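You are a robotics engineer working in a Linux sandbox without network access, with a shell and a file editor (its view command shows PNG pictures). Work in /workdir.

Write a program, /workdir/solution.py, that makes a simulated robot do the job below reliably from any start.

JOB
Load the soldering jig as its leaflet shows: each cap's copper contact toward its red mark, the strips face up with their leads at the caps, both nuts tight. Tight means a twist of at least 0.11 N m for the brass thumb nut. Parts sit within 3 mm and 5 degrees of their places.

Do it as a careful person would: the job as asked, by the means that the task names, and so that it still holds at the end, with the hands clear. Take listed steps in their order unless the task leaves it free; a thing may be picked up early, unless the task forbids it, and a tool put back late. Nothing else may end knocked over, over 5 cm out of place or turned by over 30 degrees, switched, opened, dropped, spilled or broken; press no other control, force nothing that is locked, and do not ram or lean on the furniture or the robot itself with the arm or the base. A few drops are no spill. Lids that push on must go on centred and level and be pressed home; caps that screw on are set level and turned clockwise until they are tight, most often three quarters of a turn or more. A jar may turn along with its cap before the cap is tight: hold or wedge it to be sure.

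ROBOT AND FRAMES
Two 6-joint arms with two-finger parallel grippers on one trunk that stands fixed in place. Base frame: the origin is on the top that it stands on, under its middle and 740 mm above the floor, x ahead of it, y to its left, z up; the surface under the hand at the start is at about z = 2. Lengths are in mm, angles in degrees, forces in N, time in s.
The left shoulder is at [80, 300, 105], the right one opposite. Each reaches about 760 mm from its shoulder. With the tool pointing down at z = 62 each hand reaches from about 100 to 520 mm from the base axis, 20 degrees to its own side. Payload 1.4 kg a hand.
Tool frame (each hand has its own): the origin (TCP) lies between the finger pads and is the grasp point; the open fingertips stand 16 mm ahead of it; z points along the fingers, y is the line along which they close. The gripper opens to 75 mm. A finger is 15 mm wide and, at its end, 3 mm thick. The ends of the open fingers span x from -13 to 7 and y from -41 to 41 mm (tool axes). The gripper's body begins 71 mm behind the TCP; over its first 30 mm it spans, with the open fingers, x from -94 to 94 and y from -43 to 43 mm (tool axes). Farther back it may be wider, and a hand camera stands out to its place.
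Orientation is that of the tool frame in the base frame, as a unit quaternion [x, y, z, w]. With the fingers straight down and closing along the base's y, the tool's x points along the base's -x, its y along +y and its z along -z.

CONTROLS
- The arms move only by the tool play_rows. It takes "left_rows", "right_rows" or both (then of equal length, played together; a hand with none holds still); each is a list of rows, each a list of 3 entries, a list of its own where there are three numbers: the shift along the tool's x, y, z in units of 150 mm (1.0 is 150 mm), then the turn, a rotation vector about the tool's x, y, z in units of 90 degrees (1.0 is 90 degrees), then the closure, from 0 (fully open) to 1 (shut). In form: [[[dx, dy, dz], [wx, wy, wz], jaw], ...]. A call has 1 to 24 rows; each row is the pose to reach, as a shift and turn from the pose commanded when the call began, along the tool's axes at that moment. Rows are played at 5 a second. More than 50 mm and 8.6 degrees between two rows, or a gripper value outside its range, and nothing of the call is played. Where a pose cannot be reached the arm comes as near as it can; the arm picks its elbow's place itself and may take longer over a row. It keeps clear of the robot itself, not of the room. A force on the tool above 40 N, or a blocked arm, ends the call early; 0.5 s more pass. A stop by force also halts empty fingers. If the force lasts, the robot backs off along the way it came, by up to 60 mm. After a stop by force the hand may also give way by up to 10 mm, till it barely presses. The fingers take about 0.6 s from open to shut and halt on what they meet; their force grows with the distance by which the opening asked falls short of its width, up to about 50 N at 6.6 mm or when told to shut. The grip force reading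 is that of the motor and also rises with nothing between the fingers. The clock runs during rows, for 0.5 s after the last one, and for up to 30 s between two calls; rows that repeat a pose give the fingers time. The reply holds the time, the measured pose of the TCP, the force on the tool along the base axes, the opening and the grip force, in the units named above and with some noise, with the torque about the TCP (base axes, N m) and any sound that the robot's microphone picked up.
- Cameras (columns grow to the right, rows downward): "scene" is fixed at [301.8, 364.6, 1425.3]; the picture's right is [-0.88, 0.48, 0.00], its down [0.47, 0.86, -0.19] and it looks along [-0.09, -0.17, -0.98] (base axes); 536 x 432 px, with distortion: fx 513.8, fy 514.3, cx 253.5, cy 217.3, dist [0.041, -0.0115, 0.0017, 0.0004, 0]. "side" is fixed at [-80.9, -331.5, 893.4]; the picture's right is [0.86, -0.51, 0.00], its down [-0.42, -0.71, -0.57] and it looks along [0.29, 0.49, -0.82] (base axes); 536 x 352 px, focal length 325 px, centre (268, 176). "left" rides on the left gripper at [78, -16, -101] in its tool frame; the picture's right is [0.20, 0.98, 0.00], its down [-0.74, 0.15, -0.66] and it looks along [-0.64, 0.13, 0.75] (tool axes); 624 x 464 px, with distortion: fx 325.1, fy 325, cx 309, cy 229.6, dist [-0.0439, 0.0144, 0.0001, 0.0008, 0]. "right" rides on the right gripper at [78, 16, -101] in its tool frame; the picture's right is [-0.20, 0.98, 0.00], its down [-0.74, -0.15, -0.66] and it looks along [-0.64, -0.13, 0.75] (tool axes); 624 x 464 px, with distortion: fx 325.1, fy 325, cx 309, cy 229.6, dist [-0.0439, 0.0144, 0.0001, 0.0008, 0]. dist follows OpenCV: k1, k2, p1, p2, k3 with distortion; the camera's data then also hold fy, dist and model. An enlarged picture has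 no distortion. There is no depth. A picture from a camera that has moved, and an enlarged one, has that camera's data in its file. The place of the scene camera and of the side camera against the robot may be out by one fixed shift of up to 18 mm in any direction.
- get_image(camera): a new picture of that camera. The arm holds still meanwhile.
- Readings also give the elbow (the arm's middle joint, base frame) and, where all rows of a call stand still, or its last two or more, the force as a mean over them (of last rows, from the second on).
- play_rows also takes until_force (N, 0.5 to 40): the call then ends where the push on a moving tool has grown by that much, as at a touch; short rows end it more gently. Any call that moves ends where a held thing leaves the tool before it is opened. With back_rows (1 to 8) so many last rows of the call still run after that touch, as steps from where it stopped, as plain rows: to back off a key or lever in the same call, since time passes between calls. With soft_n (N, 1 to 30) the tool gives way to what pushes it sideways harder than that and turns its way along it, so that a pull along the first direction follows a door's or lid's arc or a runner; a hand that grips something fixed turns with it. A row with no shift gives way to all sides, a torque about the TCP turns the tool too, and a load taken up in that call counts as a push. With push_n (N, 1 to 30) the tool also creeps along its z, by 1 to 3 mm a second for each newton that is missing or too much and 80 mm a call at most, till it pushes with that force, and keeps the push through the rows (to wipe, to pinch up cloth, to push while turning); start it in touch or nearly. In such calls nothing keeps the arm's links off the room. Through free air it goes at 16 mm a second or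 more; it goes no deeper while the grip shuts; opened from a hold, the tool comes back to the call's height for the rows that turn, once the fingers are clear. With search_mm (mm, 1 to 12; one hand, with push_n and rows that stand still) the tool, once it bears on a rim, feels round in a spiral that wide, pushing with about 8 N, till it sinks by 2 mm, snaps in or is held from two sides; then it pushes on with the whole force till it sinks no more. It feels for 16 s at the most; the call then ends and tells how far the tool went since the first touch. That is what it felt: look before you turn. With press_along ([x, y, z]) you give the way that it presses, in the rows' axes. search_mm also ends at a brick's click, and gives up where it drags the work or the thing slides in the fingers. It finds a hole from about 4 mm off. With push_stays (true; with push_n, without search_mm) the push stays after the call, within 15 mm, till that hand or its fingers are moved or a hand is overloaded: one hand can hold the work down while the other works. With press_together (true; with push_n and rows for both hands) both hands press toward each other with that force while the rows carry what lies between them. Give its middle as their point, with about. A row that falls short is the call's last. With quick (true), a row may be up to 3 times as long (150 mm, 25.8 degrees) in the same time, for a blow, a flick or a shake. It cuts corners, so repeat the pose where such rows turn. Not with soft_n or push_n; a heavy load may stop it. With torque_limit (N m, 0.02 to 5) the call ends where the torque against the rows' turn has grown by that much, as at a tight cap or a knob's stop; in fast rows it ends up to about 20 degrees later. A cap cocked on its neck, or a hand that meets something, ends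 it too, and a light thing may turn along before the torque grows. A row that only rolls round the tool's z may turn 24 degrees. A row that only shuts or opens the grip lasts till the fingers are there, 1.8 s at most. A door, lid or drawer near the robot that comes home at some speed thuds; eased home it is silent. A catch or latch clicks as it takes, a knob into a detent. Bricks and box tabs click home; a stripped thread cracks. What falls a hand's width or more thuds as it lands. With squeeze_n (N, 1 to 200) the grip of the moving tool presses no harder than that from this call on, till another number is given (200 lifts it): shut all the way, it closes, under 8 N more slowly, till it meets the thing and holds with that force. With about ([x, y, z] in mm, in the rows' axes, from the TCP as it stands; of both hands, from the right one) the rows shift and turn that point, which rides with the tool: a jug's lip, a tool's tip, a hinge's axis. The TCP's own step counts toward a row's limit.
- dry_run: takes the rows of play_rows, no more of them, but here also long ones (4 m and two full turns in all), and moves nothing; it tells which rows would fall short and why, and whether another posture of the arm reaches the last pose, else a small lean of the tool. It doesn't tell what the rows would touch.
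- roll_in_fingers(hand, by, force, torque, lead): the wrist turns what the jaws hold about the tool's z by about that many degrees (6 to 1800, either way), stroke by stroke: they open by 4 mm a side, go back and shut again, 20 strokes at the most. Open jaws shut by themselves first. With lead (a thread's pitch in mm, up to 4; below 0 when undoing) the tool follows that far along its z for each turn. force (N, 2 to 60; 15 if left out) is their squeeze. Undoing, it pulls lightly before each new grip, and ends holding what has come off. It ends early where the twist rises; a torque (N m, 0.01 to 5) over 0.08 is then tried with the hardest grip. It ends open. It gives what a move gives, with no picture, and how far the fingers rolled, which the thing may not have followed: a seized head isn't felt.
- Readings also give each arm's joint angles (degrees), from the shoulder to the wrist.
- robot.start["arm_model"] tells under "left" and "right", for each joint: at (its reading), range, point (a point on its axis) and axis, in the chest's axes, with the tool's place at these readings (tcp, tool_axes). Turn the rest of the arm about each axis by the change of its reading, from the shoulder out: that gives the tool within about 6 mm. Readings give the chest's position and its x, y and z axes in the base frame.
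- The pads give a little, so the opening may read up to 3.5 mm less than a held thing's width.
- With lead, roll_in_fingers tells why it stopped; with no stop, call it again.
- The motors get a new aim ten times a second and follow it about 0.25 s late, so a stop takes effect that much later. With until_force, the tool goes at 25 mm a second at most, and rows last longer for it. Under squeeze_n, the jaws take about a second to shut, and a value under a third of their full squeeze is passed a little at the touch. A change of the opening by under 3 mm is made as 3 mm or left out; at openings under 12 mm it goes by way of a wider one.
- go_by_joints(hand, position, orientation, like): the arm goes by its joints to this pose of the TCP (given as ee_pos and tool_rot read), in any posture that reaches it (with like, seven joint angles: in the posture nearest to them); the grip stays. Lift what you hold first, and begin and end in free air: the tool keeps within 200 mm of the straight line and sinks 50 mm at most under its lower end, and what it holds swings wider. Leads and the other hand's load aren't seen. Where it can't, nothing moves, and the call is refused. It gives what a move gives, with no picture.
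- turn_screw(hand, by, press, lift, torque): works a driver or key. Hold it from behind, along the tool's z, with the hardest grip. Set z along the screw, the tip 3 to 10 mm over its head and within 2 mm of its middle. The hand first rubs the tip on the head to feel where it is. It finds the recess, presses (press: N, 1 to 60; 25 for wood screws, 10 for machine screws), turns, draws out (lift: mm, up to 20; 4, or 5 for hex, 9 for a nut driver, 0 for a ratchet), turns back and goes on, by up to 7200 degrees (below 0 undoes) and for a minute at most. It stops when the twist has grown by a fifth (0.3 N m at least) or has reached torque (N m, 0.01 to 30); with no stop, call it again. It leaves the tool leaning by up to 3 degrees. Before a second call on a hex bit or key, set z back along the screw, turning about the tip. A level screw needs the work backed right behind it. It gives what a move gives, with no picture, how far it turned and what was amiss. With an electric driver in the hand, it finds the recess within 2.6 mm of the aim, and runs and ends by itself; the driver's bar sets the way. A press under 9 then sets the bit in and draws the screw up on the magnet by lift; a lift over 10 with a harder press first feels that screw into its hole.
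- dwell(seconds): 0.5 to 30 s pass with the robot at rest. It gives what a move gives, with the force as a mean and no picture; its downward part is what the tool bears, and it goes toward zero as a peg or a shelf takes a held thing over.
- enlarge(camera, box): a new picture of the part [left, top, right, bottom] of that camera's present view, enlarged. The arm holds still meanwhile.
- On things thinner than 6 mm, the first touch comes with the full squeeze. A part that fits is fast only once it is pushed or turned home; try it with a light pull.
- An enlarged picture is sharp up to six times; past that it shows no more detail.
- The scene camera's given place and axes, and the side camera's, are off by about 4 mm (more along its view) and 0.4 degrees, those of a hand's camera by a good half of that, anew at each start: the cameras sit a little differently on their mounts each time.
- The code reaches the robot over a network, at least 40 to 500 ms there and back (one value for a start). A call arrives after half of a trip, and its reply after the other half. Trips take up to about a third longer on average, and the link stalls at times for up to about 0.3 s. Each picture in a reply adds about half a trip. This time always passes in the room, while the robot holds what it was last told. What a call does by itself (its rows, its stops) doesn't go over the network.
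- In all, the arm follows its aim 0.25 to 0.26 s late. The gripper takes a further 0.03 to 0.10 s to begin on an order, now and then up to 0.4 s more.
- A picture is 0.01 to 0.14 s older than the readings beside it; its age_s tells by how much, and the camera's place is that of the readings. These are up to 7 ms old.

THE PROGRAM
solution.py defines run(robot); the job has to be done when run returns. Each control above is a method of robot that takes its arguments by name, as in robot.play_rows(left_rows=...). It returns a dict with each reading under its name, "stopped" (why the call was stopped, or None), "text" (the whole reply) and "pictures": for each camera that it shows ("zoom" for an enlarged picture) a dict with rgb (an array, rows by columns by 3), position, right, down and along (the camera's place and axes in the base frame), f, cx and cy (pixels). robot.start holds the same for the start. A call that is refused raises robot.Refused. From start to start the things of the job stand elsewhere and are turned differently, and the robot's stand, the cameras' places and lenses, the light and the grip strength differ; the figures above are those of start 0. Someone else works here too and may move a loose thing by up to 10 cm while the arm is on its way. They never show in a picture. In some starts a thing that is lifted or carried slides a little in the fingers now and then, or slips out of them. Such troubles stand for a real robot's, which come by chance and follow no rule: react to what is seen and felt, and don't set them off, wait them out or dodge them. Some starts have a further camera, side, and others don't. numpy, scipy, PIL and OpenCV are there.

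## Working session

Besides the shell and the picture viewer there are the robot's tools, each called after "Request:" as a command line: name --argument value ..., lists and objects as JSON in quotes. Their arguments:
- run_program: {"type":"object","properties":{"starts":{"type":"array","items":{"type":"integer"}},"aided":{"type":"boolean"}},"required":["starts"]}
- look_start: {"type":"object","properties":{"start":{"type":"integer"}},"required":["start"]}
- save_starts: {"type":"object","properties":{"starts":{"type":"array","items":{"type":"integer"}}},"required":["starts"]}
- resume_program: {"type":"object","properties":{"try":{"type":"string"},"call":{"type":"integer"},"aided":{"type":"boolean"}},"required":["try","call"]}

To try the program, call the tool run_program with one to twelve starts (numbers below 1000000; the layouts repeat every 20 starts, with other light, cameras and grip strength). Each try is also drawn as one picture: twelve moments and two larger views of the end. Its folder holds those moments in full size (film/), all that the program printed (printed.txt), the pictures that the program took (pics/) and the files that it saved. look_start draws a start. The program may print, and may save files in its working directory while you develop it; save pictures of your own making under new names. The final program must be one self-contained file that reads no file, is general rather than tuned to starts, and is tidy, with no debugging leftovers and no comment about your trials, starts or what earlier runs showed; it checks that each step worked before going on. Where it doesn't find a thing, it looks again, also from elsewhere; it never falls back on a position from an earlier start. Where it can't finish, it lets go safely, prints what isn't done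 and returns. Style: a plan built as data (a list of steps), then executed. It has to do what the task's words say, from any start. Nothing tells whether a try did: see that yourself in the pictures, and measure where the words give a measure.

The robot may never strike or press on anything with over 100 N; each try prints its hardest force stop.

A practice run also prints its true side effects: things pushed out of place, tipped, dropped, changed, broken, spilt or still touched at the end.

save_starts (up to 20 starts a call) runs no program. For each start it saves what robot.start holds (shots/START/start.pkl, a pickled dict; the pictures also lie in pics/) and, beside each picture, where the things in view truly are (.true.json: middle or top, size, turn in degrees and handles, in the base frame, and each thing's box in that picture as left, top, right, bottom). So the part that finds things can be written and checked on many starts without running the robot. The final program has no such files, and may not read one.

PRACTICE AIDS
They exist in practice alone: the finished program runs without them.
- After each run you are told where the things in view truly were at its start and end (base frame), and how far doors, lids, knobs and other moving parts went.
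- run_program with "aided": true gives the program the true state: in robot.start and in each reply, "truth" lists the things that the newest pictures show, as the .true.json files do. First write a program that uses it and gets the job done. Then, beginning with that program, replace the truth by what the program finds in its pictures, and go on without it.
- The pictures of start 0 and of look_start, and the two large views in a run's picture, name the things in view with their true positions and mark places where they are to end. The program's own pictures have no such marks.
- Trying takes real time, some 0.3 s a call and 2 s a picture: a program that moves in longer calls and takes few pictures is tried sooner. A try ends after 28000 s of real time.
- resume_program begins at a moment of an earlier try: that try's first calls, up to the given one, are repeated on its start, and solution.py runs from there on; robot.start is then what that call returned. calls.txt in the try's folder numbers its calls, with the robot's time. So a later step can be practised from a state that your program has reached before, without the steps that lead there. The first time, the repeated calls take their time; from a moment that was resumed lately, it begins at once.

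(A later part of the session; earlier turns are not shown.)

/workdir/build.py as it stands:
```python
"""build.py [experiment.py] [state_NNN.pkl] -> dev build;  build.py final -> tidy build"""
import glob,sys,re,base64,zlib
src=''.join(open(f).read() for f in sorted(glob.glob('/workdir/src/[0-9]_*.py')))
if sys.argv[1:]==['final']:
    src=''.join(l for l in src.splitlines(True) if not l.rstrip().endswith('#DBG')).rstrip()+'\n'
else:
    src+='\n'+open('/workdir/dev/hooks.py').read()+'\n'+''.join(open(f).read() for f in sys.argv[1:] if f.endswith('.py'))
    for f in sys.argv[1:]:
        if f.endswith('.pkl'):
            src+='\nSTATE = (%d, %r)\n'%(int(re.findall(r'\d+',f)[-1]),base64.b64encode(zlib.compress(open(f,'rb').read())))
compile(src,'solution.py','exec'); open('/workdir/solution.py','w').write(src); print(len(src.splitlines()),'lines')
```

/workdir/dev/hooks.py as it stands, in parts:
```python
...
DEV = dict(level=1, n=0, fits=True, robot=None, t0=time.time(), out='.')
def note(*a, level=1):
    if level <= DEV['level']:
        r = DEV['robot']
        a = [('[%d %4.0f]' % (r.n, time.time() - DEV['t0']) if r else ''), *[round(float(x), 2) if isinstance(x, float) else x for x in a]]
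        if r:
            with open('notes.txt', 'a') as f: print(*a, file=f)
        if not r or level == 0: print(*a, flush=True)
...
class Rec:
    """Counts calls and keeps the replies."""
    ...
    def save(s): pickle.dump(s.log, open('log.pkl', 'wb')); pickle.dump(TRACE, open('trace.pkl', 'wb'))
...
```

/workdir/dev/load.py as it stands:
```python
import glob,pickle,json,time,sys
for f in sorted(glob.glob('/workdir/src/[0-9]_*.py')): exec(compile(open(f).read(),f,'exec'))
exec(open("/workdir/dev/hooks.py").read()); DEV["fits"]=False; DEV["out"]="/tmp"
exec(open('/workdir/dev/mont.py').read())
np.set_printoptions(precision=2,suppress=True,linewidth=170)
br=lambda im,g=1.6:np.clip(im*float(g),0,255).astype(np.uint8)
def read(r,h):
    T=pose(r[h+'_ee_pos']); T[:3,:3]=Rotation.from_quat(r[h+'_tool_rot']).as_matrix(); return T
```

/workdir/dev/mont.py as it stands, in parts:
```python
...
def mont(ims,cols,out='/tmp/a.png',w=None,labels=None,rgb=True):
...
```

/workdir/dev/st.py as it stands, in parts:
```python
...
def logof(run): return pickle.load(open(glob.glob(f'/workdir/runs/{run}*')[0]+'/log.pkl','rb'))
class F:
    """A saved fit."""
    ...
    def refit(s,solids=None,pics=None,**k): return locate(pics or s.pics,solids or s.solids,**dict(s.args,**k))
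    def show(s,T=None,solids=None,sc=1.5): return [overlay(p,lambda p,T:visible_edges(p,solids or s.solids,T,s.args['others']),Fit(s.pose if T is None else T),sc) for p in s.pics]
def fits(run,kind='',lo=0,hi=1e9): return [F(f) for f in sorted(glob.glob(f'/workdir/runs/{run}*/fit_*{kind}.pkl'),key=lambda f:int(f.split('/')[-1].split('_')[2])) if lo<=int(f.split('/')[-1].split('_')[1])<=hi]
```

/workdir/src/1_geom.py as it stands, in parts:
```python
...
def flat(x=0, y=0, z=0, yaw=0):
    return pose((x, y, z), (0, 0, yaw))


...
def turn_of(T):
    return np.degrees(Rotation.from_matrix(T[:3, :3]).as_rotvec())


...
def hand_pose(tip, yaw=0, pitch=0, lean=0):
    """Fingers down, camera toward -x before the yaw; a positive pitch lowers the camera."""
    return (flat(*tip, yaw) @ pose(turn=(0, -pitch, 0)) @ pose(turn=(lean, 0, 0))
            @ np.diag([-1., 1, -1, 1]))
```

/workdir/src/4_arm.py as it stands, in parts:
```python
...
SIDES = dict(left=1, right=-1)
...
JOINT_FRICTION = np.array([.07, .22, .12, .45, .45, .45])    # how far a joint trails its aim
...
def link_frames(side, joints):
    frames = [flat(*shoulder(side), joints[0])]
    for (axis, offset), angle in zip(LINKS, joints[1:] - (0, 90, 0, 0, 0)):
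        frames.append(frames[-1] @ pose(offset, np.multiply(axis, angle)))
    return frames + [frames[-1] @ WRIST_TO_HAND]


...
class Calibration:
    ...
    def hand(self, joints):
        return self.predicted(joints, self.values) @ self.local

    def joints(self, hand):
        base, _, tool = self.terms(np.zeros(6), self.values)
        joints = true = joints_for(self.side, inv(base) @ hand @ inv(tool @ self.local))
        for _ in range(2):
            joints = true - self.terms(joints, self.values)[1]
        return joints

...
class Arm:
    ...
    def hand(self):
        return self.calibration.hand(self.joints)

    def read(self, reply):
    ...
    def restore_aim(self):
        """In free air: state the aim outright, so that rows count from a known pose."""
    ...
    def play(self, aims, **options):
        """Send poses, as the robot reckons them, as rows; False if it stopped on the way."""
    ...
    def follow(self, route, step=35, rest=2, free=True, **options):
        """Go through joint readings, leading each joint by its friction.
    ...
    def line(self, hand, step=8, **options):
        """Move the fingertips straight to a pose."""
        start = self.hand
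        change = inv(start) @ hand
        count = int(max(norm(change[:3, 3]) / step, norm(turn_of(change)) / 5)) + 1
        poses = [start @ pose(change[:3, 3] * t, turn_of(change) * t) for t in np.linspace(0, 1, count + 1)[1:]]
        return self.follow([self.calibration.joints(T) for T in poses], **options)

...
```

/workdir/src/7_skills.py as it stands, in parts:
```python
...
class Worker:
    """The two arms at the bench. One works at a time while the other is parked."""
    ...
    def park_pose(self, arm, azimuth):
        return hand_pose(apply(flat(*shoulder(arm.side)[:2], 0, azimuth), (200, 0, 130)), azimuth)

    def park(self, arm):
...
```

```bash
cd /workdir; cat runs/020_start0/notes.txt | cut -c1-190
```

```text
[4    4] at [486.83 343.63 124.9 ]
[5    4] step [0. 0. 0. 0. 0. 0.] 1 0 dq [-0.05 -0.   -0.02  0.02  0.01 -0.05] lead [ 0.13  0.19 -0.02  0.12  0.   -0.04] t 0.8
[6    5]        dwell [ 0.   -0.02  0.01  0.01 -0.    0.  ]
[7    6]        dwell [0. 0. 0. 0. 0. 0.]
[8    7] step [ 0.  0.  3. -3.  0.  0.] 1 0 dq [ 0.07 -0.39  2.52 -0.87 -1.1   0.53] lead [ 0.06  0.61  0.44 -2.01  1.11 -0.57] t 0.8
[9    7]        dwell [-0.01 -0.09  0.31 -0.78 -0.18  0.08]
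[10    8]        dwell [ 0.   -0.03  0.05 -0.02 -0.    0.  ]
[11    9] step [-0. -0. -3.  3. -0. -0.] 1 0 dq [ 0.13  0.51 -2.53  1.    0.94 -0.12] lead [-0.06  0.22 -0.38  0.79  0.34 -0.54] t 0.7
[12    9]        dwell [ 0.05 -0.09  0.21  0.02 -0.11  0.04]
[13   10]        dwell [ 0.   -0.01  0.04 -0.03  0.    0.  ]
[14   11] step [ 0.  0.  3. -3.  0.  0.] 5 0 dq [-0.08 -0.15  2.17 -0.8  -0.68 -0.03] lead [-0.04  0.46  0.21 -1.41  1.14 -0.55] t 1.5
[15   11]        dwell [0. 0. 0. 0. 0. 0.]
[16   12]        dwell [-0.    0.05 -0.06  0.01  0.   -0.  ]
[17   13] step [-0. -0. -3.  3. -0. -0.] 5 0 dq [ 0.06  0.36 -2.96  1.38  0.68  0.01] lead [-0.09  0.05  0.23  0.21  0.45 -0.56] t 1.6
[18   14]        dwell [-0.01 -0.11  0.2   0.03  0.01 -0.01]
[19   15]        dwell [-0.    0.03 -0.05  0.02  0.   -0.  ]
[20   15] step [-0.  -0.  -0.5  0.5 -0.  -0. ] 1 0 dq [-0.1   0.05 -0.61  0.45  0.01 -0.1 ] lead [ 0.02  0.08  0.2   0.21  0.43 -0.45] t 0.7
[21   16]        dwell [-0.01  0.03 -0.05  0.13  0.01 -0.01]
[22   17]        dwell [-0.    0.03 -0.05  0.02  0.   -0.  ]
[23   17] step [-0.  -0.  -0.5  0.5 -0.  -0. ] 1 0 dq [ 0.07 -0.18 -0.22  0.29 -0.03  0.06] lead [-0.04  0.2   0.02  0.27  0.44 -0.5 ] t 0.8
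[24   17]        dwell [-0.01  0.06 -0.1   0.15  0.01 -0.01]
[25   18]        dwell [ 0.01  0.04 -0.06  0.02 -0.    0.01]
[26   19] step [ 0.   0.   0.5 -0.5  0.   0. ] 1 0 dq [-0.01  0.04  0.3   0.    0.04 -0.01] lead [-0.02  0.07  0.38 -0.41  0.39 -0.49] t 0.8
[27   20]        dwell [ 0.02 -0.05  0.22 -0.06  0.01  0.02]
[28   20]        dwell [ 0.   -0.04  0.09 -0.05 -0.    0.  ]
[29   21] step [ 0.   0.   0.5 -0.5  0.   0. ] 1 0 dq [-0.01  0.05  0.47 -0.29 -0.09 -0.02] lead [-0.02  0.11  0.09 -0.52  0.47 -0.49] t 0.8
[30   21]        dwell [ 0.07  0.11 -0.15  0.04 -0.   -0.05]
[31   22]        dwell [ 0.   -0.01  0.04 -0.03  0.    0.  ]
[32   22] step [ 0.   0.   0.5 -0.5  0.   0. ] 1 0 dq [ 0.   -0.04  0.46 -0.54 -0.02  0.11] lead [-0.09  0.05  0.24 -0.5   0.5  -0.55] t 0.8
[33   23]        dwell [-0.    0.06 -0.1   0.04  0.   -0.  ]
[34   23]        dwell [ 0.   -0.01  0.04 -0.03  0.   -0.  ]
[35   24] step [ 0.   0.   0.5 -0.5  0.   0. ] 1 0 dq [-0.05  0.16  0.43 -0.37  0.03 -0.05] lead [-0.04 -0.17  0.38 -0.64  0.47 -0.5 ] t 0.7
[36   24]        dwell [-0.03 -0.07  0.12 -0.17  0.11 -0.02]
[37   25]        dwell [ 0.   -0.01  0.04 -0.03  0.   -0.  ]
[38   26] at [258.95 273.31  95.6 ]
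[39   26] step [0. 0. 0. 0. 0. 0.] 1 0 dq [-0.09  0.45 -0.07  0.07 -0.04  0.03] lead [-0.24 -0.19  0.27 -0.21 -0.01 -0.42] t 0.9
[40   27]        dwell [-0.08 -0.1   0.03 -0.04  0.02 -0.08]
[41   27]        dwell [-0.03  0.   -0.02  0.02  0.   -0.03]
[42   28] step [ 0.  0.  3. -3.  0.  0.] 1 0 dq [ 0.17 -0.16  2.95 -2.1   0.03  0.17] lead [-0.29  0.07  0.32 -1.09 -0.06 -0.48] t 0.7
[43   28]        dwell [-0.15  0.04  0.09 -0.59  0.06 -0.15]
[44   29]        dwell [ 0.02 -0.02  0.04 -0.02 -0.    0.02]
[45   29] step [-0. -0. -3.  3. -0. -0.] 1 0 dq [ 0.18  0.03 -2.77  1.92 -0.05  0.06] lead [-0.34  0.02 -0.05  0.59 -0.07 -0.41] t 0.8
[46   30]        dwell [ 0.01  0.07 -0.11  0.61 -0.06  0.12]
[47   31]        dwell [-0.02  0.02 -0.04  0.02  0.   -0.02]
[48   31] step [ 0.  0.  3. -3.  0.  0.] 5 0 dq [-0.2  -0.06  2.77 -2.48 -0.   -0.2 ] lead [-0.13 -0.01  0.32 -0.56 -0.01 -0.31] t 1.6
[49   32]        dwell [-0.09 -0.01  0.07 -0.18  0.01  0.03]
[50   33]        dwell [ 0.    0.    0.02 -0.02  0.    0.  ]
[51   33] step [-0. -0. -3.  3. -0. -0.] 5 0 dq [-0.05 -0.01 -2.43  2.09 -0.08  0.07] lead [ 0.    0.01 -0.33  0.56  0.06 -0.4 ] t 1.6
[52   34]        dwell [-0.09  0.01 -0.04  0.16  0.11 -0.09]
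[53   34]        dwell [ 0.01  0.04 -0.06  0.01 -0.    0.01]
[54   35] step [-0.  -0.  -0.5  0.5 -0.  -0. ] 1 0 dq [ 0.08  0.02 -0.59  0.46  0.01 -0.03] lead [ 0.01 -0.06 -0.14  0.42 -0.06 -0.29] t 0.8
[55   35]        dwell [-0.01 -0.05  0.01  0.03  0.   -0.01]
[56   36]        dwell [ 0.    0.02 -0.04  0.02 -0.    0.  ]
[57   36] step [-0.  -0.  -0.5  0.5 -0.  -0. ] 1 0 dq [-0.04  0.03 -0.45  0.53 -0.01  0.07] lead [ 0.06 -0.07 -0.17  0.34 -0.05 -0.36] t 0.8
[58   37]        dwell [-0.01 -0.07  0.03  0.04  0.   -0.01]
[59   38]        dwell [ 0.    0.02 -0.04  0.02 -0.    0.  ]
[60   38] step [ 0.   0.   0.5 -0.5  0.   0. ] 1 0 dq [ 0.12  0.03  0.12 -0.04 -0.02  0.  ] lead [-0.06 -0.06  0.22 -0.18 -0.03 -0.35] t 0.8
[61   38]        dwell [-0.   -0.02  0.02  0.    0.   -0.  ]
[62   39]        dwell [ 0.    0.    0.02 -0.02  0.   -0.  ]
[63   40] step [ 0.   0.   0.5 -0.5  0.   0. ] 1 0 dq [-0.03 -0.02  0.58 -0.31  0.09 -0.03] lead [-0.03 -0.01  0.1  -0.35 -0.13 -0.33] t 0.8
[64   40]        dwell [ 0.1   0.08 -0.04 -0.05 -0.12  0.09]
[65   41]        dwell [-0.   -0.02  0.04 -0.02  0.   -0.  ]
[66   41] step [ 0.   0.   0.5 -0.5  0.   0. ] 1 0 dq [-0.07 -0.09  0.39 -0.3   0.01 -0.07] lead [-0.05  0.02  0.21 -0.48 -0.01 -0.35] t 0.8
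[67   42]        dwell [-0.07 -0.02  0.08 -0.07  0.    0.04]
[68   42]        dwell [-0.   -0.02  0.04 -0.01  0.   -0.01]
[69   43] step [ 0.   0.   0.5 -0.5  0.   0. ] 1 0 dq [-0.06 -0.03  0.59 -0.56  0.01 -0.06] lead [ 0.08  0.09  0.   -0.33 -0.02 -0.33] t 0.7
[70   43]        dwell [ 0.02  0.11 -0.04 -0.07 -0.    0.02]
[71   44]        dwell [-0.   -0.02  0.04 -0.02  0.   -0.  ]
```

```bash
cd /workdir; cat > /tmp/v.py <<'EOF'
exec(open('dev/st.py').read())
L=logof('019')
for i,(n,k,r) in enumerate(L[1:20]):
    if 'left_ee_pos' in r: print(657+i,n,r['time'],r['left_ee_pos'],r['left_joint angles'],r['left_contact_force'],r.get('left_mean force'),len(k.get('left_rows',[])),r['left_gripper_width'])
print(L[17][2]['text'])
print(L[16][1])
EOF
OPENBLAS_NUM_THREADS=1 python3 /tmp/v.py
```

```text
657 play_rows 777.8 [259.5, 127.4, 71.6] [47.1, 1.9, 0.0, 114.5, 59.2, 89.3, -44.8] [0.7, -0.9, 0.5] [1.88, -1.84, -0.21] 2 74.5
658 play_rows 780.8 [366.1, -60.1, 64.2] [54.5, 49.6, 0.0, 47.5, 78.7, 90.0, -65.5] [0.2, -0.7, 0.4] [-0.4, 0.98, 0.32] 12 74.5
660 play_rows 782.6 [362.5, -56.8, 35.5] [54.7, 49.5, 0.0, 54.3, 73.5, 90.1, -65.5] [-0.3, 1.6, -2.1] [1.34, -1.0, -0.32] 5 74.5
661 play_rows 783.8 [365.3, -59.0, 43.9] [54.5, 49.4, 0.0, 52.5, 74.6, 90.1, -66.2] [-1.2, 1.7, -1.3] [-1.75, 1.99, -1.02] 3 74.5
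662 play_rows 785.1 [364.3, -59.4, 39.8] [54.6, 49.3, 0.0, 53.7, 73.5, 90.0, -66.1] [-0.7, 1.3, -1.4] [0.88, -0.64, -0.96] 3 74.5
665 play_rows 786.5 [364.7, -60.0, 39.6] [54.6, 49.2, 0.0, 53.9, 73.2, 90.0, -66.0] [0.2, -0.3, -0.9] [1.08, -1.25, -0.58] 2 37.5
666 play_rows 787.7 [364.7, -58.7, 38.0] [54.6, 49.3, 0.0, 54.1, 73.2, 90.1, -66.0] [1.5, -0.6, 1.3] [0.45, -0.4, 0.78] 3 37.5
667 play_rows 788.9 [363.6, -59.4, 37.7] [54.7, 49.4, 0.0, 54.0, 73.2, 90.0, -65.9] [-2.7, 4.6, -0.6] [-3.05, 4.67, -0.67] 3 37.5
668 play_rows 790.1 [364.5, -58.2, 37.3] [54.6, 49.4, 0.0, 54.1, 73.2, 90.1, -65.9] [-3.8, 4.5, -0.6] [-0.55, 1.1, 0.08] 3 37.5
669 play_rows 791.3 [365.1, -61.8, 37.9] [54.7, 49.7, 0.0, 53.4, 73.1, 90.0, -65.7] [-3.6, 5.6, -1.2] [-3.24, 4.94, -0.65] 3 37.5
670 play_rows 792.4 [363.2, -57.6, 35.7] [54.6, 49.4, 0.0, 54.5, 73.2, 90.1, -65.7] [3.6, -5.3, 0.9] [3.55, -4.61, 0.21] 3 37.5
671 play_rows 794.0 [364.9, -60.4, 23.9] [54.7, 49.8, 0.0, 56.3, 70.4, 90.1, -65.7] [1.3, -2.7, 3.7] [0.23, -0.72, 1.24] 5 37.5
672 play_rows 795.2 [364.6, -59.3, 24.8] [54.6, 49.4, 0.0, 56.9, 70.1, 90.0, -65.7] [3.6, -5.6, -0.4] [3.85, -4.93, 0.73] 3 37.5
673 play_rows 797.4 [364.5, -59.9, 27.4] [54.7, 49.5, 0.0, 56.1, 70.8, 90.0, -65.6] [-3.0, 3.9, -0.1] [-1.09, 1.73, -1.07] 5 24.5
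674 play_rows 799.1 [365.0, -59.7, 42.8] [54.6, 49.4, 0.0, 52.8, 74.1, 90.1, -65.7] [-2.5, 3.5, -2.3] [-2.17, 2.59, -1.66] 6 24.5
675 play_rows 803.8 [263.5, 274.6, 95.4] [6.7, -7.6, 0.0, 117.9, 66.5, 90.7, 4.6] [2.9, -0.6, 1.0] [2.21, -0.21, 0.58] 20 24.5
time: 797.4
left_ee_pos: [364.5, -59.9, 27.4]
left_tool_rot: [0.867, 0.498, 0.003, 0.03]
left_contact_force: [-3.0, 3.9, -0.1]
left_mean force: [-1.09, 1.73, -1.07]
left_wrist_torque: [-0.04, -0.04, -0.02]
left_gripper_width: 24.5
left_finger_force: 23.9
left_joint angles: [54.7, 49.5, 0.0, 56.1, 70.8, 90.0, -65.6]
left_elbow: [188.0, 120.0, 275.9]
right_ee_pos: [-3.0, -496.8, 144.7]
right_tool_rot: [0.792, 0.611, 0.002, -0.017]
right_contact_force: [1.9, -0.1, -0.2]
right_mean force: [0.12, 0.32, 0.04]
right_wrist_torque: [0.03, -0.01, -0.05]
right_gripper_width: 75.0
right_finger_force: 0.1
right_joint angles: [-106.2, -3.3, 0.0, 103.7, 81.1, 91.5, -1.6]
right_elbow: [59.2, -303.9, 369.1]
left joints allow a turn about the tool's z of: [50.0, -190.0]
chest position: [0.1, -0.0, 105.1]
chest axes: [[1.0, 0.0, 0.0], [0.0, 1.0, 0.0], [0.0, 0.0, 1.0]]
{'left_rows': [[[0.0017568685359302917, -0.023174185312935667, -0.022527088847289604], [0.006881538380360241, -0.002774464744090295, -0.005530385011027017], 0.4933333333333333], [[0.0017568685359302917, -0.023174185312935667, -0.022527088847289604], [0.006881538380360241, -0.002774464744090295, -0.005530385011027017], 0.4933333333333333], [[0.0017568685359302917, -0.023174185312935667, -0.022527088847289604], [0.006881538380360241, -0.002774464744090295, -0.005530385011027017], 0.4933333333333333]]}
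```

```bash
cd /workdir; cat > dev/x6.py <<'EOF'
def run(robot):
    R = Rec(robot, False); DEV['level'] = 2
    try:
        w = Worker(R); arm = w.arms[0]; w.park(w.arms[1]); arm.restore_aim()
        q0 = np.array([-54.6, 49.4, 54.0, 73.2, 0, 65.9]); arm.bias[:] = 0
        arm.follow([np.array([-54.6, 10, 90, 75, 0, 65.]), np.array([-54.6, 40, 50, 85, 0, 65.]), q0]); note('at', arm.hand[:3, 3])
        aim = q0.copy()
        def go(d, rows, rest, n=4):
            nonlocal aim
            p = arm.joints; t = arm.reply['time']
            arm.play([link_frames(arm.side, aim + d * s)[-1] for s in list(np.linspace(0, 1, rows + 1)[1:]) + [1] * rest]); aim = aim + d
            note('step', d[1:4], rows, rest, 'lead', (aim - arm.joints)[1:4], arm.reading[2, 3], arm.reply['left_contact_force'], 't', arm.reply['time'])
            for i in range(n):
                arm.read(R.dwell(seconds=.5)); note('       dwell             lead', (aim - arm.joints)[1:4], arm.reading[2, 3], arm.reply['left_contact_force'], arm.reply['time'])
        go(np.zeros(6), 1, 0, 8)
        e = np.array([0, 0, 1., -1, 0, 0])
        for amp, rows in ((-1, 1), (1, 1), (-1, 4), (1, 4)):
            go(e * amp, rows, 0, 6)
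        go(np.zeros(6), 6, 0, 3)
    except Exception: note(traceback.format_exc(), level=0)
    finally: R.save()
EOF
python3 build.py dev/x6.py
```

```text
1462 lines
```

Request:
run_program --starts '[0]'

```text
start 0: the program ran to its end; ended at 57 s after 46 calls; force stops 0; side effects: none; picture: runs/021_start0/film.png
truly, at the start (base frame, mm): blue switch cap middle [200.0, 445.0, 8.0], turned -156.0 degrees; short led strip middle [259.0, -114.0, 27.0], turned 180.0 degrees; blue switch cap middle [201.0, 519.0, 8.0], turned 29.0 degrees; short led strip middle [259.0, -145.0, 27.0], turned 180.0 degrees; blue switch cap middle [279.0, 451.0, 8.0], turned 150.0 degrees; short led strip middle [259.0, -176.0, 27.0], turned 180.0 degrees; blue switch cap middle [296.0, 547.0, 8.0], turned 127.0 degrees; short led strip middle [259.0, -207.0, 27.0], turned 180.0 degrees; blue switch cap middle [503.0, 451.0, 8.0], turned 47.0 degrees; short led strip middle [259.0, -238.0, 27.0], turned 180.0 degrees; keeper plate middle [350.0, 346.0, 13.0], turned -3.0 degrees; pressure bar middle [158.0, -35.0, 9.0], turned -88.0 degrees; brass thumb nut middle [367.0, -42.0, 9.0], turned -167.0 degrees; brass thumb nut middle [430.0, -183.0, 9.0], turned 161.0 degrees; scrap tray middle [265.0, -420.0, 16.0], turned -87.0 degrees; jig leaflet middle [546.0, 74.0, 135.0], turned -86.0 degrees
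truly, at the end (base frame, mm): blue switch cap middle [200.0, 445.0, 8.0], turned -156.0 degrees; short led strip middle [259.0, -114.0, 27.0], turned 180.0 degrees; blue switch cap middle [201.0, 519.0, 8.0], turned 29.0 degrees; short led strip middle [259.0, -145.0, 27.0], turned 180.0 degrees; blue switch cap middle [279.0, 451.0, 8.0], turned 150.0 degrees; short led strip middle [259.0, -176.0, 27.0], turned 180.0 degrees; blue switch cap middle [296.0, 547.0, 8.0], turned 127.0 degrees; short led strip middle [259.0, -207.0, 27.0], turned 180.0 degrees; blue switch cap middle [503.0, 451.0, 8.0], turned 47.0 degrees; short led strip middle [259.0, -238.0, 27.0], turned 180.0 degrees; keeper plate middle [350.0, 346.0, 13.0], turned -3.0 degrees; pressure bar middle [158.0, -35.0, 9.0], turned -88.0 degrees; brass thumb nut middle [367.0, -42.0, 9.0], turned -167.0 degrees; brass thumb nut middle [430.0, -183.0, 9.0], turned 161.0 degrees; jig leaflet middle [546.0, 74.0, 135.0], turned -86.0 degrees; reflector middle [275.0, -580.0, 144.0], turned -90.0 degrees
```

```bash
cd /workdir; cat runs/021_start0/notes.txt | cut -c1-190
```

```text
[5    6] at [364.03 -61.8   21.13]
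[6    7] step [0. 0. 0.] 1 0 lead [-0.21  0.36 -0.22] 21.33 [1.7, -3.0, 0.5] t 13.3
[7    7]        dwell             lead [-0.18  0.31 -0.2 ] 21.33 [1.8, -2.7, 1.2] 14.3
[8    8]        dwell             lead [-0.16  0.25 -0.16] 21.23 [1.6, -3.0, 0.5] 15.4
[9    8]        dwell             lead [-0.16  0.25 -0.16] 21.23 [2.7, -2.2, -0.2] 16.5
[10    9]        dwell             lead [-0.14  0.2  -0.14] 21.23 [1.5, -2.1, 1.1] 17.6
[11    9]        dwell             lead [-0.14  0.2  -0.14] 21.23 [1.6, -1.7, 1.6] 18.6
[12   10]        dwell             lead [-0.14  0.2  -0.14] 21.23 [1.4, -1.4, 0.3] 19.7
[13   10]        dwell             lead [-0.12  0.14 -0.1 ] 21.13 [1.7, -1.3, 0.2] 20.8
[14   11]        dwell             lead [-0.12  0.14 -0.1 ] 21.13 [1.4, -2.1, 0.2] 21.8
[15   11] step [-0. -1.  1.] 1 0 lead [-0.06 -0.57  0.67] 22.73 [0.3, 1.6, -1.0] t 22.6
[16   12]        dwell             lead [ 0.03 -0.71  0.72] 22.93 [-0.3, 0.5, -1.4] 23.7
[17   12]        dwell             lead [-0.   -0.58  0.62] 23.13 [-0.2, 0.7, -1.1] 24.7
[18   13]        dwell             lead [-0.03 -0.51  0.57] 23.23 [-0.5, 0.8, -0.7] 25.8
[19   13]        dwell             lead [-0.04 -0.42  0.5 ] 23.53 [-1.3, 1.0, -0.9] 26.9
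[20   14]        dwell             lead [-0.07 -0.34  0.45] 23.63 [0.0, 1.5, -1.3] 27.9
[21   14]        dwell             lead [ 0.11 -0.66  0.71] 23.73 [0.1, -0.1, -0.2] 29.0
[22   15] step [ 0.  1. -1.] 1 0 lead [-0.03  0.27 -0.3 ] 22.33 [1.4, -1.7, 0.0] t 29.9
[23   15]        dwell             lead [-0.04  0.24 -0.27] 22.13 [0.0, -0.8, -0.6] 30.9
[24   16]        dwell             lead [-0.02  0.17 -0.22] 22.03 [-0.1, -0.3, 1.3] 32.0
[25   16]        dwell             lead [-0.02  0.17 -0.22] 22.03 [0.8, -0.8, 0.9] 33.0
[26   17]        dwell             lead [-0.02  0.17 -0.22] 22.03 [0.2, -0.3, 0.3] 34.1
[27   17]        dwell             lead [-0.02  0.15 -0.2 ] 21.93 [0.7, 0.0, 0.8] 35.2
[28   18]        dwell             lead [-0.02  0.15 -0.2 ] 21.93 [0.6, -0.1, 0.4] 36.2
[29   19] step [-0. -1.  1.] 4 0 lead [ 0.05 -0.37  0.59] 24.53 [-1.0, 0.0, -0.8] t 37.7
[30   19]        dwell             lead [ 0.08 -0.39  0.59] 24.63 [2.0, -3.6, 1.4] 38.8
[31   20]        dwell             lead [ 0.08 -0.39  0.59] 24.63 [1.6, -3.1, 0.9] 39.9
[32   20]        dwell             lead [ 0.08 -0.39  0.59] 24.63 [1.5, -2.0, 0.3] 40.9
[33   21]        dwell             lead [ 0.1  -0.44  0.61] 24.63 [1.5, -2.4, 0.6] 42.0
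[34   21]        dwell             lead [ 0.12 -0.48  0.63] 24.63 [2.4, -2.4, -0.3] 43.0
[35   22]        dwell             lead [-0.04 -0.19  0.39] 24.63 [1.3, -1.6, 0.6] 44.1
[36   23] step [ 0.  1. -1.] 4 0 lead [-0.05  0.39 -0.41] 22.73 [1.9, -2.4, 0.4] t 45.5
[37   23]        dwell             lead [-0.08  0.41 -0.41] 22.63 [2.4, -1.7, 0.6] 46.6
[38   24]        dwell             lead [-0.08  0.41 -0.41] 22.63 [0.1, -1.6, 1.1] 47.8
[39   24]        dwell             lead [-0.05  0.34 -0.36] 22.53 [-0.2, -0.3, 0.9] 48.8
[40   25]        dwell             lead [-0.03  0.3  -0.35] 22.53 [0.1, -1.8, 1.0] 49.9
[41   25]        dwell             lead [-0.03  0.28 -0.32] 22.43 [0.3, -0.9, 1.0] 51.0
[42   26]        dwell             lead [-0.03  0.28 -0.32] 22.43 [0.5, -1.2, 0.8] 52.0
[43   27] step [0. 0. 0.] 6 0 lead [ 0.    0.21 -0.28] 22.33 [0.7, -1.3, 0.9] t 53.8
[44   27]        dwell             lead [ 0.    0.21 -0.28] 22.33 [-0.1, -1.7, -0.5] 54.9
[45   28]        dwell             lead [-0.18  0.54 -0.56] 22.33 [1.1, 0.1, 0.7] 55.9
[46   28]        dwell             lead [-0.18  0.52 -0.54] 22.23 [0.3, -0.7, 0.7] 57.0
```

```bash
cd /workdir; cat > dev/x6.py <<'EOF'
def run(robot):
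    R = Rec(robot, False); DEV['level'] = 2
    rng = np.random.default_rng(1)
    try:
        w = Worker(R)
        for a in w.arms: w.park(a)
        S = np.array([1, 1, -1, -1, 1, 1]) * JOINT_FRICTION
        for side, tip, yaw in ((0, (290, 140, 80), 0), (0, (364, -60, 60), 0), (1, (280, 140, 80), 0)):
            arm = w.arms[side]; H = hand_pose(tip, yaw); w.parked.discard(arm)
            mid = arm.calibration.joints(w.park_pose(arm, -30 * SIDES[arm.side]))
            arm.follow([mid, arm.calibration.joints(H)]); note('at', arm.joints)
            def err(T): return arm.hand[:3, 3] - T[:3, 3]
            def shaped(pattern, gain):
                def f(T):
                    q = arm.calibration.joints(T)
                    arm.play([link_frames(arm.side, q + arm.bias + a * S)[-1] for a in pattern])
                    arm.bias = arm.bias + gain * (q - arm.joints)
                return f
            methods = dict(cur=lambda T: arm.line(T), integ=shaped([0, 0, 0], 1), one=shaped([3.5, 3.5, 3.5, 2, 1, 0, 0], 1),
                           dith=shaped([3, -3, 2.5, -2.5, 2, -2, 1.5, -1.5, 1, -1, .5, 0], 1), dith2=shaped([2, 2, -1.7, -1.7, 1.4, 1.4, -1.1, -1.1, .8, .8, -.4, 0], 1))
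            for name, f in methods.items():
                f(H); f(H); E = []; t = time.time()
                for i in range(5):
                    T = flat(*rng.uniform(-2.5, 2.5, 3)) @ H; e = []
                    for j in range(3): f(T); e.append(norm(err(T)))
                    E.append(e)
                note(name, np.round(E, 1).T.tolist(), time.time() - t, level=0)
            arm.follow([mid]); w.park(arm)
    except Exception: note(traceback.format_exc(), level=0)
    finally: R.save()
EOF
python3 build.py dev/x6.py
```

```text
1471 lines
```

Request:
run_program --starts '[0,20]'

```text
start 0: the program ran to its end; ended at 237 s after 113 calls; force stops 15, the hardest at 109 N; side effects: none; picture: runs/022_start0/film.png
truly, at the start (base frame, mm): blue switch cap middle [200.0, 445.0, 8.0], turned -156.0 degrees; short led strip middle [259.0, -114.0, 27.0], turned 180.0 degrees; blue switch cap middle [201.0, 519.0, 8.0], turned 29.0 degrees; short led strip middle [259.0, -145.0, 27.0], turned 180.0 degrees; blue switch cap middle [279.0, 451.0, 8.0], turned 150.0 degrees; short led strip middle [259.0, -176.0, 27.0], turned 180.0 degrees; blue switch cap middle [296.0, 547.0, 8.0], turned 127.0 degrees; short led strip middle [259.0, -207.0, 27.0], turned 180.0 degrees; blue switch cap middle [503.0, 451.0, 8.0], turned 47.0 degrees; short led strip middle [259.0, -238.0, 27.0], turned 180.0 degrees; keeper plate middle [350.0, 346.0, 13.0], turned -3.0 degrees; pressure bar middle [158.0, -35.0, 9.0], turned -88.0 degrees; brass thumb nut middle [367.0, -42.0, 9.0], turned -167.0 degrees; brass thumb nut middle [430.0, -183.0, 9.0], turned 161.0 degrees; scrap tray middle [265.0, -420.0, 16.0], turned -87.0 degrees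; jig leaflet middle [546.0, 74.0, 135.0], turned -86.0 degrees
truly, at the end (base frame, mm): blue switch cap middle [200.0, 445.0, 8.0], turned -156.0 degrees; short led strip middle [259.0, -114.0, 27.0], turned 180.0 degrees; blue switch cap middle [201.0, 519.0, 8.0], turned 29.0 degrees; short led strip middle [259.0, -145.0, 27.0], turned 180.0 degrees; blue switch cap middle [279.0, 451.0, 8.0], turned 150.0 degrees; short led strip middle [259.0, -176.0, 27.0], turned 180.0 degrees; blue switch cap middle [296.0, 547.0, 8.0], turned 127.0 degrees; short led strip middle [259.0, -207.0, 27.0], turned 180.0 degrees; blue switch cap middle [503.0, 451.0, 8.0], turned 47.0 degrees; short led strip middle [259.0, -238.0, 27.0], turned 180.0 degrees; keeper plate middle [350.0, 346.0, 13.0], turned -3.0 degrees; pressure bar middle [158.0, -35.0, 9.0], turned -88.0 degrees; brass thumb nut middle [367.0, -42.0, 9.0], turned -167.0 degrees; brass thumb nut middle [430.0, -183.0, 9.0], turned 161.0 degrees; jig leaflet middle [558.0, 73.0, 135.0], turned -84.0 degrees; reflector middle [275.0, -580.0, 144.0], turned -90.0 degrees
[23   20] cur [[1.2, 0.9, 1.2, 0.5, 1.2], [1.3, 1.4, 1.0, 2.0, 1.6], [0.8, 0.9, 0.2, 0.9, 1.8]] 9.96
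[40   31] integ [[0.4, 1.9, 0.6, 0.8, 2.4], [0.5, 1.5, 0.4, 0.3, 1.6], [0.3, 2.2, 1.6, 1.3, 1.6]] 9.94
[57   50] one [[0.6, 1.0, 1.0, 1.1, 0.7], [1.7, 0.4, 1.1, 0.4, 1.2], [0.7, 0.9, 0.4, 0.5, 1.0]] 16.02
[74   75] dith [[0.2, 1.4, 2.2, 2.1, 1.4], [1.5, 1.1, 0.9, 1.2, 0.7], [1.3, 0.6, 2.2, 1.7, 0.9]] 22.61
[91  100] dith2 [[1.0, 0.5, 1.1, 1.7, 0.7], [0.9, 0.5, 1.4, 1.0, 1.2], [0.9, 0.7, 1.1, 1.5, 1.3]] 21.3
[112  124] cur [[66.6, 66.9, 67.7, 68.6, 69.6], [89.3, 66.3, 67.9, 85.6, 86.7], [69.0, 67.9, 69.2, 67.7, 74.3]] 14.62
[112  124] Traceback (most recent call last):
  File "solution.py", line 1463, in run
    f(H); f(H); E = []; t = time.time()
    ~^^^
  File "solution.py", line 1457, in f
    arm.play([link_frames(arm.side, q + arm.bias + a * S)[-1] for a in pattern])
    ~~~~~~~~^^^^^^^^^^^^^^^^^^^^^^^^^^^^^^^^^^^^^^^^^^^^^^^^^^^^^^^^^^^^^^^^^^^^
  File "solution.py", line 671, in play
    self.read(self.robot.play_rows(**{f"{self.side}_rows": rows}, **options))
              ~~~~~~~~~~~~~~~~~~~~^^^^^^^^^^^^^^^^^^^^^^^^^^^^^^^^^^^^^^^^^^
  File "solution.py", line 1388, in f
    r = getattr(s.r, name)(**k); s.n += 1
           ~~~~~~~~~~~~^^
Refused: row 1 steps farther than a row can; nothing moved

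start 20: the program ran to its end; ended at 272 s after 114 calls; force stops 4, the hardest at 146 N; side effects: none; picture: runs/022_start20/film.png
truly, at the start (base frame, mm): blue switch cap middle [200.0, 445.0, 8.0], turned -156.0 degrees; short led strip middle [259.0, -114.0, 27.0], turned 180.0 degrees; blue switch cap middle [201.0, 519.0, 8.0], turned 29.0 degrees; short led strip middle [259.0, -145.0, 27.0], turned 180.0 degrees; blue switch cap middle [279.0, 451.0, 8.0], turned 150.0 degrees; short led strip middle [259.0, -176.0, 27.0], turned 180.0 degrees; blue switch cap middle [296.0, 547.0, 8.0], turned 127.0 degrees; short led strip middle [259.0, -207.0, 27.0], turned 180.0 degrees; blue switch cap middle [503.0, 451.0, 8.0], turned 47.0 degrees; short led strip middle [259.0, -238.0, 27.0], turned 180.0 degrees; keeper plate middle [350.0, 346.0, 13.0], turned -3.0 degrees; pressure bar middle [158.0, -35.0, 9.0], turned -88.0 degrees; brass thumb nut middle [367.0, -42.0, 9.0], turned -167.0 degrees; brass thumb nut middle [430.0, -183.0, 9.0], turned 161.0 degrees; scrap tray middle [265.0, -420.0, 16.0], turned -87.0 degrees; jig leaflet middle [546.0, 74.0, 135.0], turned -86.0 degrees
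truly, at the end (base frame, mm): blue switch cap middle [200.0, 445.0, 8.0], turned -156.0 degrees; short led strip middle [259.0, -114.0, 27.0], turned 180.0 degrees; blue switch cap middle [201.0, 519.0, 8.0], turned 29.0 degrees; short led strip middle [259.0, -145.0, 27.0], turned 180.0 degrees; blue switch cap middle [279.0, 451.0, 8.0], turned 150.0 degrees; short led strip middle [259.0, -176.0, 27.0], turned 180.0 degrees; blue switch cap middle [296.0, 547.0, 8.0], turned 127.0 degrees; short led strip middle [259.0, -207.0, 27.0], turned 180.0 degrees; blue switch cap middle [503.0, 451.0, 8.0], turned 47.0 degrees; short led strip middle [259.0, -238.0, 27.0], turned 180.0 degrees; keeper plate middle [350.0, 346.0, 13.0], turned -3.0 degrees; pressure bar middle [158.0, -35.0, 9.0], turned -88.0 degrees; brass thumb nut middle [368.0, -46.0, 9.0], turned 168.0 degrees; brass thumb nut middle [430.0, -183.0, 9.0], turned 161.0 degrees; jig leaflet middle [549.0, 75.0, 135.0], turned -85.0 degrees; reflector middle [275.0, -580.0, 144.0], turned -90.0 degrees
[23   24] cur [[2.8, 1.7, 1.8, 3.1, 1.4], [1.2, 0.9, 1.6, 2.7, 1.4], [1.1, 1.8, 1.1, 0.8, 1.5]] 12.85
[40   38] integ [[0.7, 1.2, 0.4, 1.7, 2.7], [1.5, 0.5, 0.4, 1.0, 0.8], [1.9, 1.8, 0.7, 0.6, 1.7]] 12.51
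[57   59] one [[2.6, 0.5, 1.2, 0.9, 1.2], [2.3, 1.8, 1.3, 1.3, 1.2], [2.4, 1.9, 1.1, 1.1, 1.3]] 18.15
[74   87] dith [[2.4, 1.8, 1.5, 1.3, 1.1], [1.6, 1.9, 2.1, 0.9, 1.6], [0.7, 1.1, 1.0, 2.9, 1.1]] 24.93
[91  114] dith2 [[1.8, 0.7, 0.9, 2.6, 0.7], [1.8, 1.4, 0.5, 1.5, 1.8], [1.0, 2.3, 2.2, 0.4, 0.9]] 23.81
[112  136] cur [[58.6, 53.5, 51.8, 54.2, 54.1], [87.9, 53.6, 51.9, 54.7, 54.5], [54.9, 53.4, 52.2, 55.4, 54.4]] 12.09
[113  137] Traceback (most recent call last):
  File "solution.py", line 1463, in run
    f(H); f(H); E = []; t = time.time()
          ~^^^
  File "solution.py", line 1457, in f
    arm.play([link_frames(arm.side, q + arm.bias + a * S)[-1] for a in pattern])
    ~~~~~~~~^^^^^^^^^^^^^^^^^^^^^^^^^^^^^^^^^^^^^^^^^^^^^^^^^^^^^^^^^^^^^^^^^^^^
  File "solution.py", line 671, in play
    self.read(self.robot.play_rows(**{f"{self.side}_rows": rows}, **options))
              ~~~~~~~~~~~~~~~~~~~~^^^^^^^^^^^^^^^^^^^^^^^^^^^^^^^^^^^^^^^^^^
  File "solution.py", line 1388, in f
    r = getattr(s.r, name)(**k); s.n += 1
           ~~~~~~~~~~~~^^
Refused: row 1 steps farther than a row can; nothing moved
```

```bash
cd /workdir; cat > /tmp/v.py <<'EOF'
exec(open('dev/st.py').read())
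for run in ('022_start0','022_start20'):
    T=pickle.load(open(f'runs/{run}/trace.pkl','rb'))
    for t in T:
        if 43<=t['n']<=52 or 77<=t['n']<=86:
            print(t['n'],'lead',np.round(t['aim']-t['q'],2),'tip',(link_frames('left',t['aim'])[-1]-link_frames('left',t['q'])[-1])[:3,3],'F',t['F'])
EOF
OPENBLAS_NUM_THREADS=1 python3 /tmp/v.py
```

```text
43 lead [-0.09 -0.16 -0.17  0.32 -0.41 -0.74] tip [-1.36 -1.78  1.74] F [-1.5  0.7 -1.3]
44 lead [ 0.06 -0.27  0.08  0.37 -0.53 -0.25] tip [-2.35 -0.4   1.36] F [ 2.8 -0.7  0.8]
45 lead [-0.   -0.28 -0.05  0.56 -0.43 -0.54] tip [-2.57 -0.5   1.98] F [ 3.1 -1.3  0.4]
46 lead [ 0.21 -0.25  0.01  0.3  -0.72 -0.21] tip [-1.69 -0.64  1.56] F [ 0.9 -0.4 -0.1]
47 lead [ 0.05  0.07 -0.41  0.68 -0.48 -0.37] tip [-1.53 -0.89  1.86] F [ 3.  -0.8  0.6]
48 lead [ 0.03 -0.   -0.14  0.48 -0.48 -0.28] tip [-1.95 -0.72  1.04] F [ 4.  -1.9  0.8]
49 lead [-0.11 -0.5   0.27  0.21 -0.41 -0.76] tip [-2.76 -1.1   1.54] F [ 3.5 -2.2  0.2]
50 lead [ 0.07 -0.11  0.01  0.43 -0.49 -0.35] tip [-2.26 -0.31  0.92] F [ 0.2  0.7 -0.8]
51 lead [-0.04 -0.03 -0.05  0.48 -0.39 -0.47] tip [-2.35 -0.65  0.83] F [ 0.8 -0.7 -0.4]
52 lead [ 0.08 -0.27  0.08  0.16 -0.67 -0.46] tip [-1.68 -1.37  1.29] F [ 0.9  0.2 -0.5]
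77 lead [ 0.07 -0.05  0.18 -0.33 -0.05  0.1 ] tip [ 0.65 -0.08 -0.63] F [-1.1  1.1  0.1]
78 lead [-0.02  0.16 -0.2   0.09 -0.06  0.01] tip [ 0.25 -0.52  0.1 ] F [-2.4  1.9 -2.1]
79 lead [-0.04 -0.07 -0.04  0.13  0.09 -0.24] tip [-0.25  0.05  0.53] F [-0.1  0.4  0.2]
80 lead [ 0.01  0.   -0.13  0.09 -0.01  0.04] tip [ 0.25 -0.11  0.54] F [1.1 0.  0. ]
81 lead [ 0.08  0.1  -0.12  0.07 -0.06 -0.11] tip [ 0.32 -0.03  0.05] F [-1.3  1.8 -1.1]
82 lead [ 0.05  0.09 -0.05  0.1  -0.12  0.08] tip [-0.31  0.05 -0.14] F [-1.1 -0.3  0.2]
83 lead [-0.03  0.2  -0.18  0.07 -0.22 -0.  ] tip [-0.03 -0.99 -0.11] F [-2.6  0.8 -1. ]
84 lead [-0.01 -0.17  0.06  0.07 -0.01 -0.09] tip [-0.5   0.14  0.61] F [ 1.  -1.6 -0.4]
85 lead [-0.23 -0.03 -0.22  0.17  0.15 -0.2 ] tip [-0.09 -0.83  1.03] F [-0.8  0.8 -1.1]
86 lead [ 0.2  -0.21  0.15 -0.04 -0.1  -0.  ] tip [-0.01  0.74  0.45] F [ 0.5 -0.7  0.8]
43 lead [ 0.02 -0.44  0.16  0.5  -0.35 -0.51] tip [-2.97  0.17  1.9 ] F [ 1.  -1.4 -0.8]
44 lead [-0.05 -0.44  0.57 -0.16 -0.34 -0.81] tip [-2.33 -0.77 -0.09] F [ 2.5 -1.4  0.8]
45 lead [ 0.34 -0.38  0.05  0.31 -0.75 -0.19] tip [-1.51 -0.09  2.03] F [ 3.3 -1.1 -0.4]
46 lead [ 0.23 -0.49  0.22  0.22 -0.59 -0.53] tip [-1.91 -0.2   1.83] F [ 1.7 -1.4 -0.3]
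47 lead [-0.16 -0.44  0.44 -0.14 -0.28 -0.69] tip [-2.06 -1.27  0.41] F [-0.2  0.7 -1.4]
48 lead [ 0.13 -0.7   0.69  0.   -0.5  -0.63] tip [-3.15  0.27  0.79] F [ 2.1 -0.8 -0.1]
49 lead [ 0.02 -0.17  0.34  0.18 -0.57 -0.39] tip [-2.95 -0.55 -0.15] F [ 1.5 -1.6  0.9]
50 lead [-0.25 -0.05  0.18  0.18 -0.41 -0.78] tip [-2.82 -1.87 -0.14] F [ 0.   0.3 -0.1]
51 lead [-0.15  0.16 -0.21  0.52 -0.37 -0.57] tip [-2.17 -1.39  0.55] F [ 1.7 -1.4  0.5]
52 lead [-0.09 -0.25  0.34  0.11 -0.61 -0.62] tip [-3.02 -1.49  0.22] F [ 3.1 -1.5 -0.3]
77 lead [-0.06  0.01  0.21 -0.35 -0.02 -0.24] tip [ 0.25 -0.76 -1.03] F [-1.5  1.5 -0.7]
78 lead [-0.03 -0.14  0.03  0.03  0.07 -0.1 ] tip [-0.18  0.11  0.5 ] F [-1.2  0.4 -1.4]
79 lead [-0.09 -0.05  0.14 -0.07  0.02  0.07] tip [-0.55 -0.05 -0.38] F [ 1.6 -2.   1.7]
80 lead [-0.12 -0.08  0.14 -0.19 -0.03 -0.08] tip [-0.22 -0.71 -0.27] F [-0.3  0.1  0. ]
81 lead [ 0.07  0.09  0.27 -0.29 -0.14 -0.23] tip [-0.08 -0.23 -1.55] F [ 0.6 -0.7  0.8]
82 lead [ 0.13 -0.03 -0.09 -0.01 -0.03  0.18] tip [0.78 0.35 0.46] F [-0.9  0.9 -1.4]
83 lead [ 0.02 -0.14  0.14 -0.28 -0.07  0.06] tip [ 0.48 -0.39 -0.02] F [-1.1  0.4 -1.8]
84 lead [-0.03  0.04 -0.08 -0.12  0.13  0.01] tip [ 0.95 -0.23  0.01] F [ 0.   0.  -1.8]
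85 lead [-0.08  0.08  0.34 -0.33  0.11 -0.15] tip [-0.24 -0.   -1.86] F [ 1.3 -1.5  0.2]
86 lead [-0.13 -0.09 -0.03 -0.21  0.09 -0.2 ] tip [ 0.76 -1.01  0.34] F [ 1.   0.7 -0.9]
```

```bash
cd /workdir; cat > /tmp/v.py <<'EOF'
exec(open('dev/st.py').read())
for run in ('016_start0','017_start0'):
    T=pickle.load(open(f'runs/{run}/trace.pkl','rb'))
    for side in SIDES:
        t=[x for x in T if x['side']==side]
        if len(t)<10: continue
        B=np.array([x['bias'] for x in t]); L=np.array([x['aim']-x['q'] for x in t]); F=np.array([x['F'] for x in t]); Q=np.array([x['q'] for x in t])
        dq=np.diff(Q,axis=0); ok=(abs(F[1:,2])<4)
        print(run,side,len(t),'bias mean',B.mean(0),'sd',B.std(0))
        for j in range(6):
            up=ok&(dq[:,j]>1); dn=ok&(dq[:,j]<-1)
            print('   j',j,'up',up.sum(),L[1:][up,j].mean().round(2),L[1:][up,j].std().round(2),'down',dn.sum(),L[1:][dn,j].mean().round(2),L[1:][dn,j].std().round(2))
EOF
OPENBLAS_NUM_THREADS=1 python3 /tmp/v.py
```

```text
016_start0 left 107 bias mean [ 0.12  0.09 -0.23  0.13 -0.07  0.11] sd [0.08 0.17 0.27 0.2  0.08 0.21]
   j 0 up 8 0.14 0.11 down 9 0.07 0.11
   j 1 up 11 0.15 0.36 down 18 0.13 0.22
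   j 2 up 25 -0.18 0.41 down 17 -0.21 0.38
   j 3 up 20 0.08 0.48 down 25 -0.08 0.37
   j 4 up 7 0.04 0.17 down 5 -0.2 0.32
   j 5 up 11 0.56 0.17 down 8 -0.66 0.56
017_start0 left 150 bias mean [ 0.04  0.03 -0.27  0.2   0.03  0.12] sd [0.11 0.2  0.33 0.34 0.16 0.23]
   j 0 up 6 0.19 0.16 down 5 -0.05 0.18
   j 1 up 10 0.3 0.3 down 12 -0.01 0.3
   j 2 up 22 -0.18 0.51 down 22 -0.39 0.51
   j 3 up 22 0.52 0.31 down 23 -0.11 0.45
   j 4 up 2 0.39 0.16 down 4 -0.09 0.25
   j 5 up 12 0.48 0.29 down 3 -0.71 0.15
017_start0 right 138 bias mean [-0.02  0.06  0.    0.1  -0.12 -0.04] sd [0.08 0.16 0.21 0.28 0.15 0.18]
   j 0 up 5 -0.05 0.16 down 4 0.03 0.22
   j 1 up 5 0.15 0.09 down 8 -0.03 0.23
   j 2 up 23 0.0 0.3 down 22 -0.16 0.39
   j 3 up 22 0.41 0.45 down 21 -0.45 0.32
   j 4 up 3 0.37 0.05 down 6 -0.49 0.13
   j 5 up 6 0.47 0.14 down 3 -0.44 0.16
```

```bash
cd /workdir; cat > /tmp/v.py <<'EOF'
exec(open('dev/st.py').read())
fs=fits('019','JIG')
ims=[]
for f in fs:
    a=f.args
    for k in (dict(),dict(search=0,reaches=(6,4,2,2)),dict(search=0,reaches=(12,6,4,2))):
        r=f.refit(**k); h=a['start']@inv(r.pose)@a['pivot']
        print(f.n,k,(h-a['pivot'])[:3,3],turn_of(h@inv(a['pivot'])),round(r.share,2),r.matched)
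f=fs[1]; ims=f.show()+f.show(f.refit(search=0,reaches=(6,4,2,2)).pose)
mont(ims,2,w=900)
EOF
OPENBLAS_NUM_THREADS=1 python3 /tmp/v.py
```

```text
676 {} [-0.29 -0.07  0.59] [-0.08  0.04  0.04] 0.74 245
676 {'search': 0, 'reaches': (6, 4, 2, 2)} [-0.17  0.1   0.08] [-0.14 -0.06  0.02] 0.71 242
676 {'search': 0, 'reaches': (12, 6, 4, 2)} [-0.17  0.12  0.07] [-0.15 -0.06  0.02] 0.73 244
680 {} [ 0.31 -4.22  0.46] [-0.41  0.21 -0.26] 0.66 220
680 {'search': 0, 'reaches': (6, 4, 2, 2)} [ 0.39 -0.4  -1.21] [-0.11 -0.3   0.1 ] 0.7 247
680 {'search': 0, 'reaches': (12, 6, 4, 2)} [ 0.35 -0.38 -1.16] [-0.14 -0.3   0.1 ] 0.72 252
688 {} [-0.64  4.09  0.77] [ 0.37 -0.14  0.37] 0.75 231
688 {'search': 0, 'reaches': (6, 4, 2, 2)} [-0.31  0.33  1.35] [-0.12  0.13 -0.19] 0.63 209
688 {'search': 0, 'reaches': (12, 6, 4, 2)} [-0.7   4.03  0.97] [ 0.38 -0.11  0.38] 0.78 236
692 {} [-0.01 -2.25  0.78] [ 0.    0.34 -0.2 ] 0.66 222
692 {'search': 0, 'reaches': (6, 4, 2, 2)} [ 0.07  0.33 -0.47] [ 0.1   0.01 -0.  ] 0.68 241
692 {'search': 0, 'reaches': (12, 6, 4, 2)} [ 0.51  0.95 -2.06] [-0.1  -0.38 -0.11] 0.67 246
```

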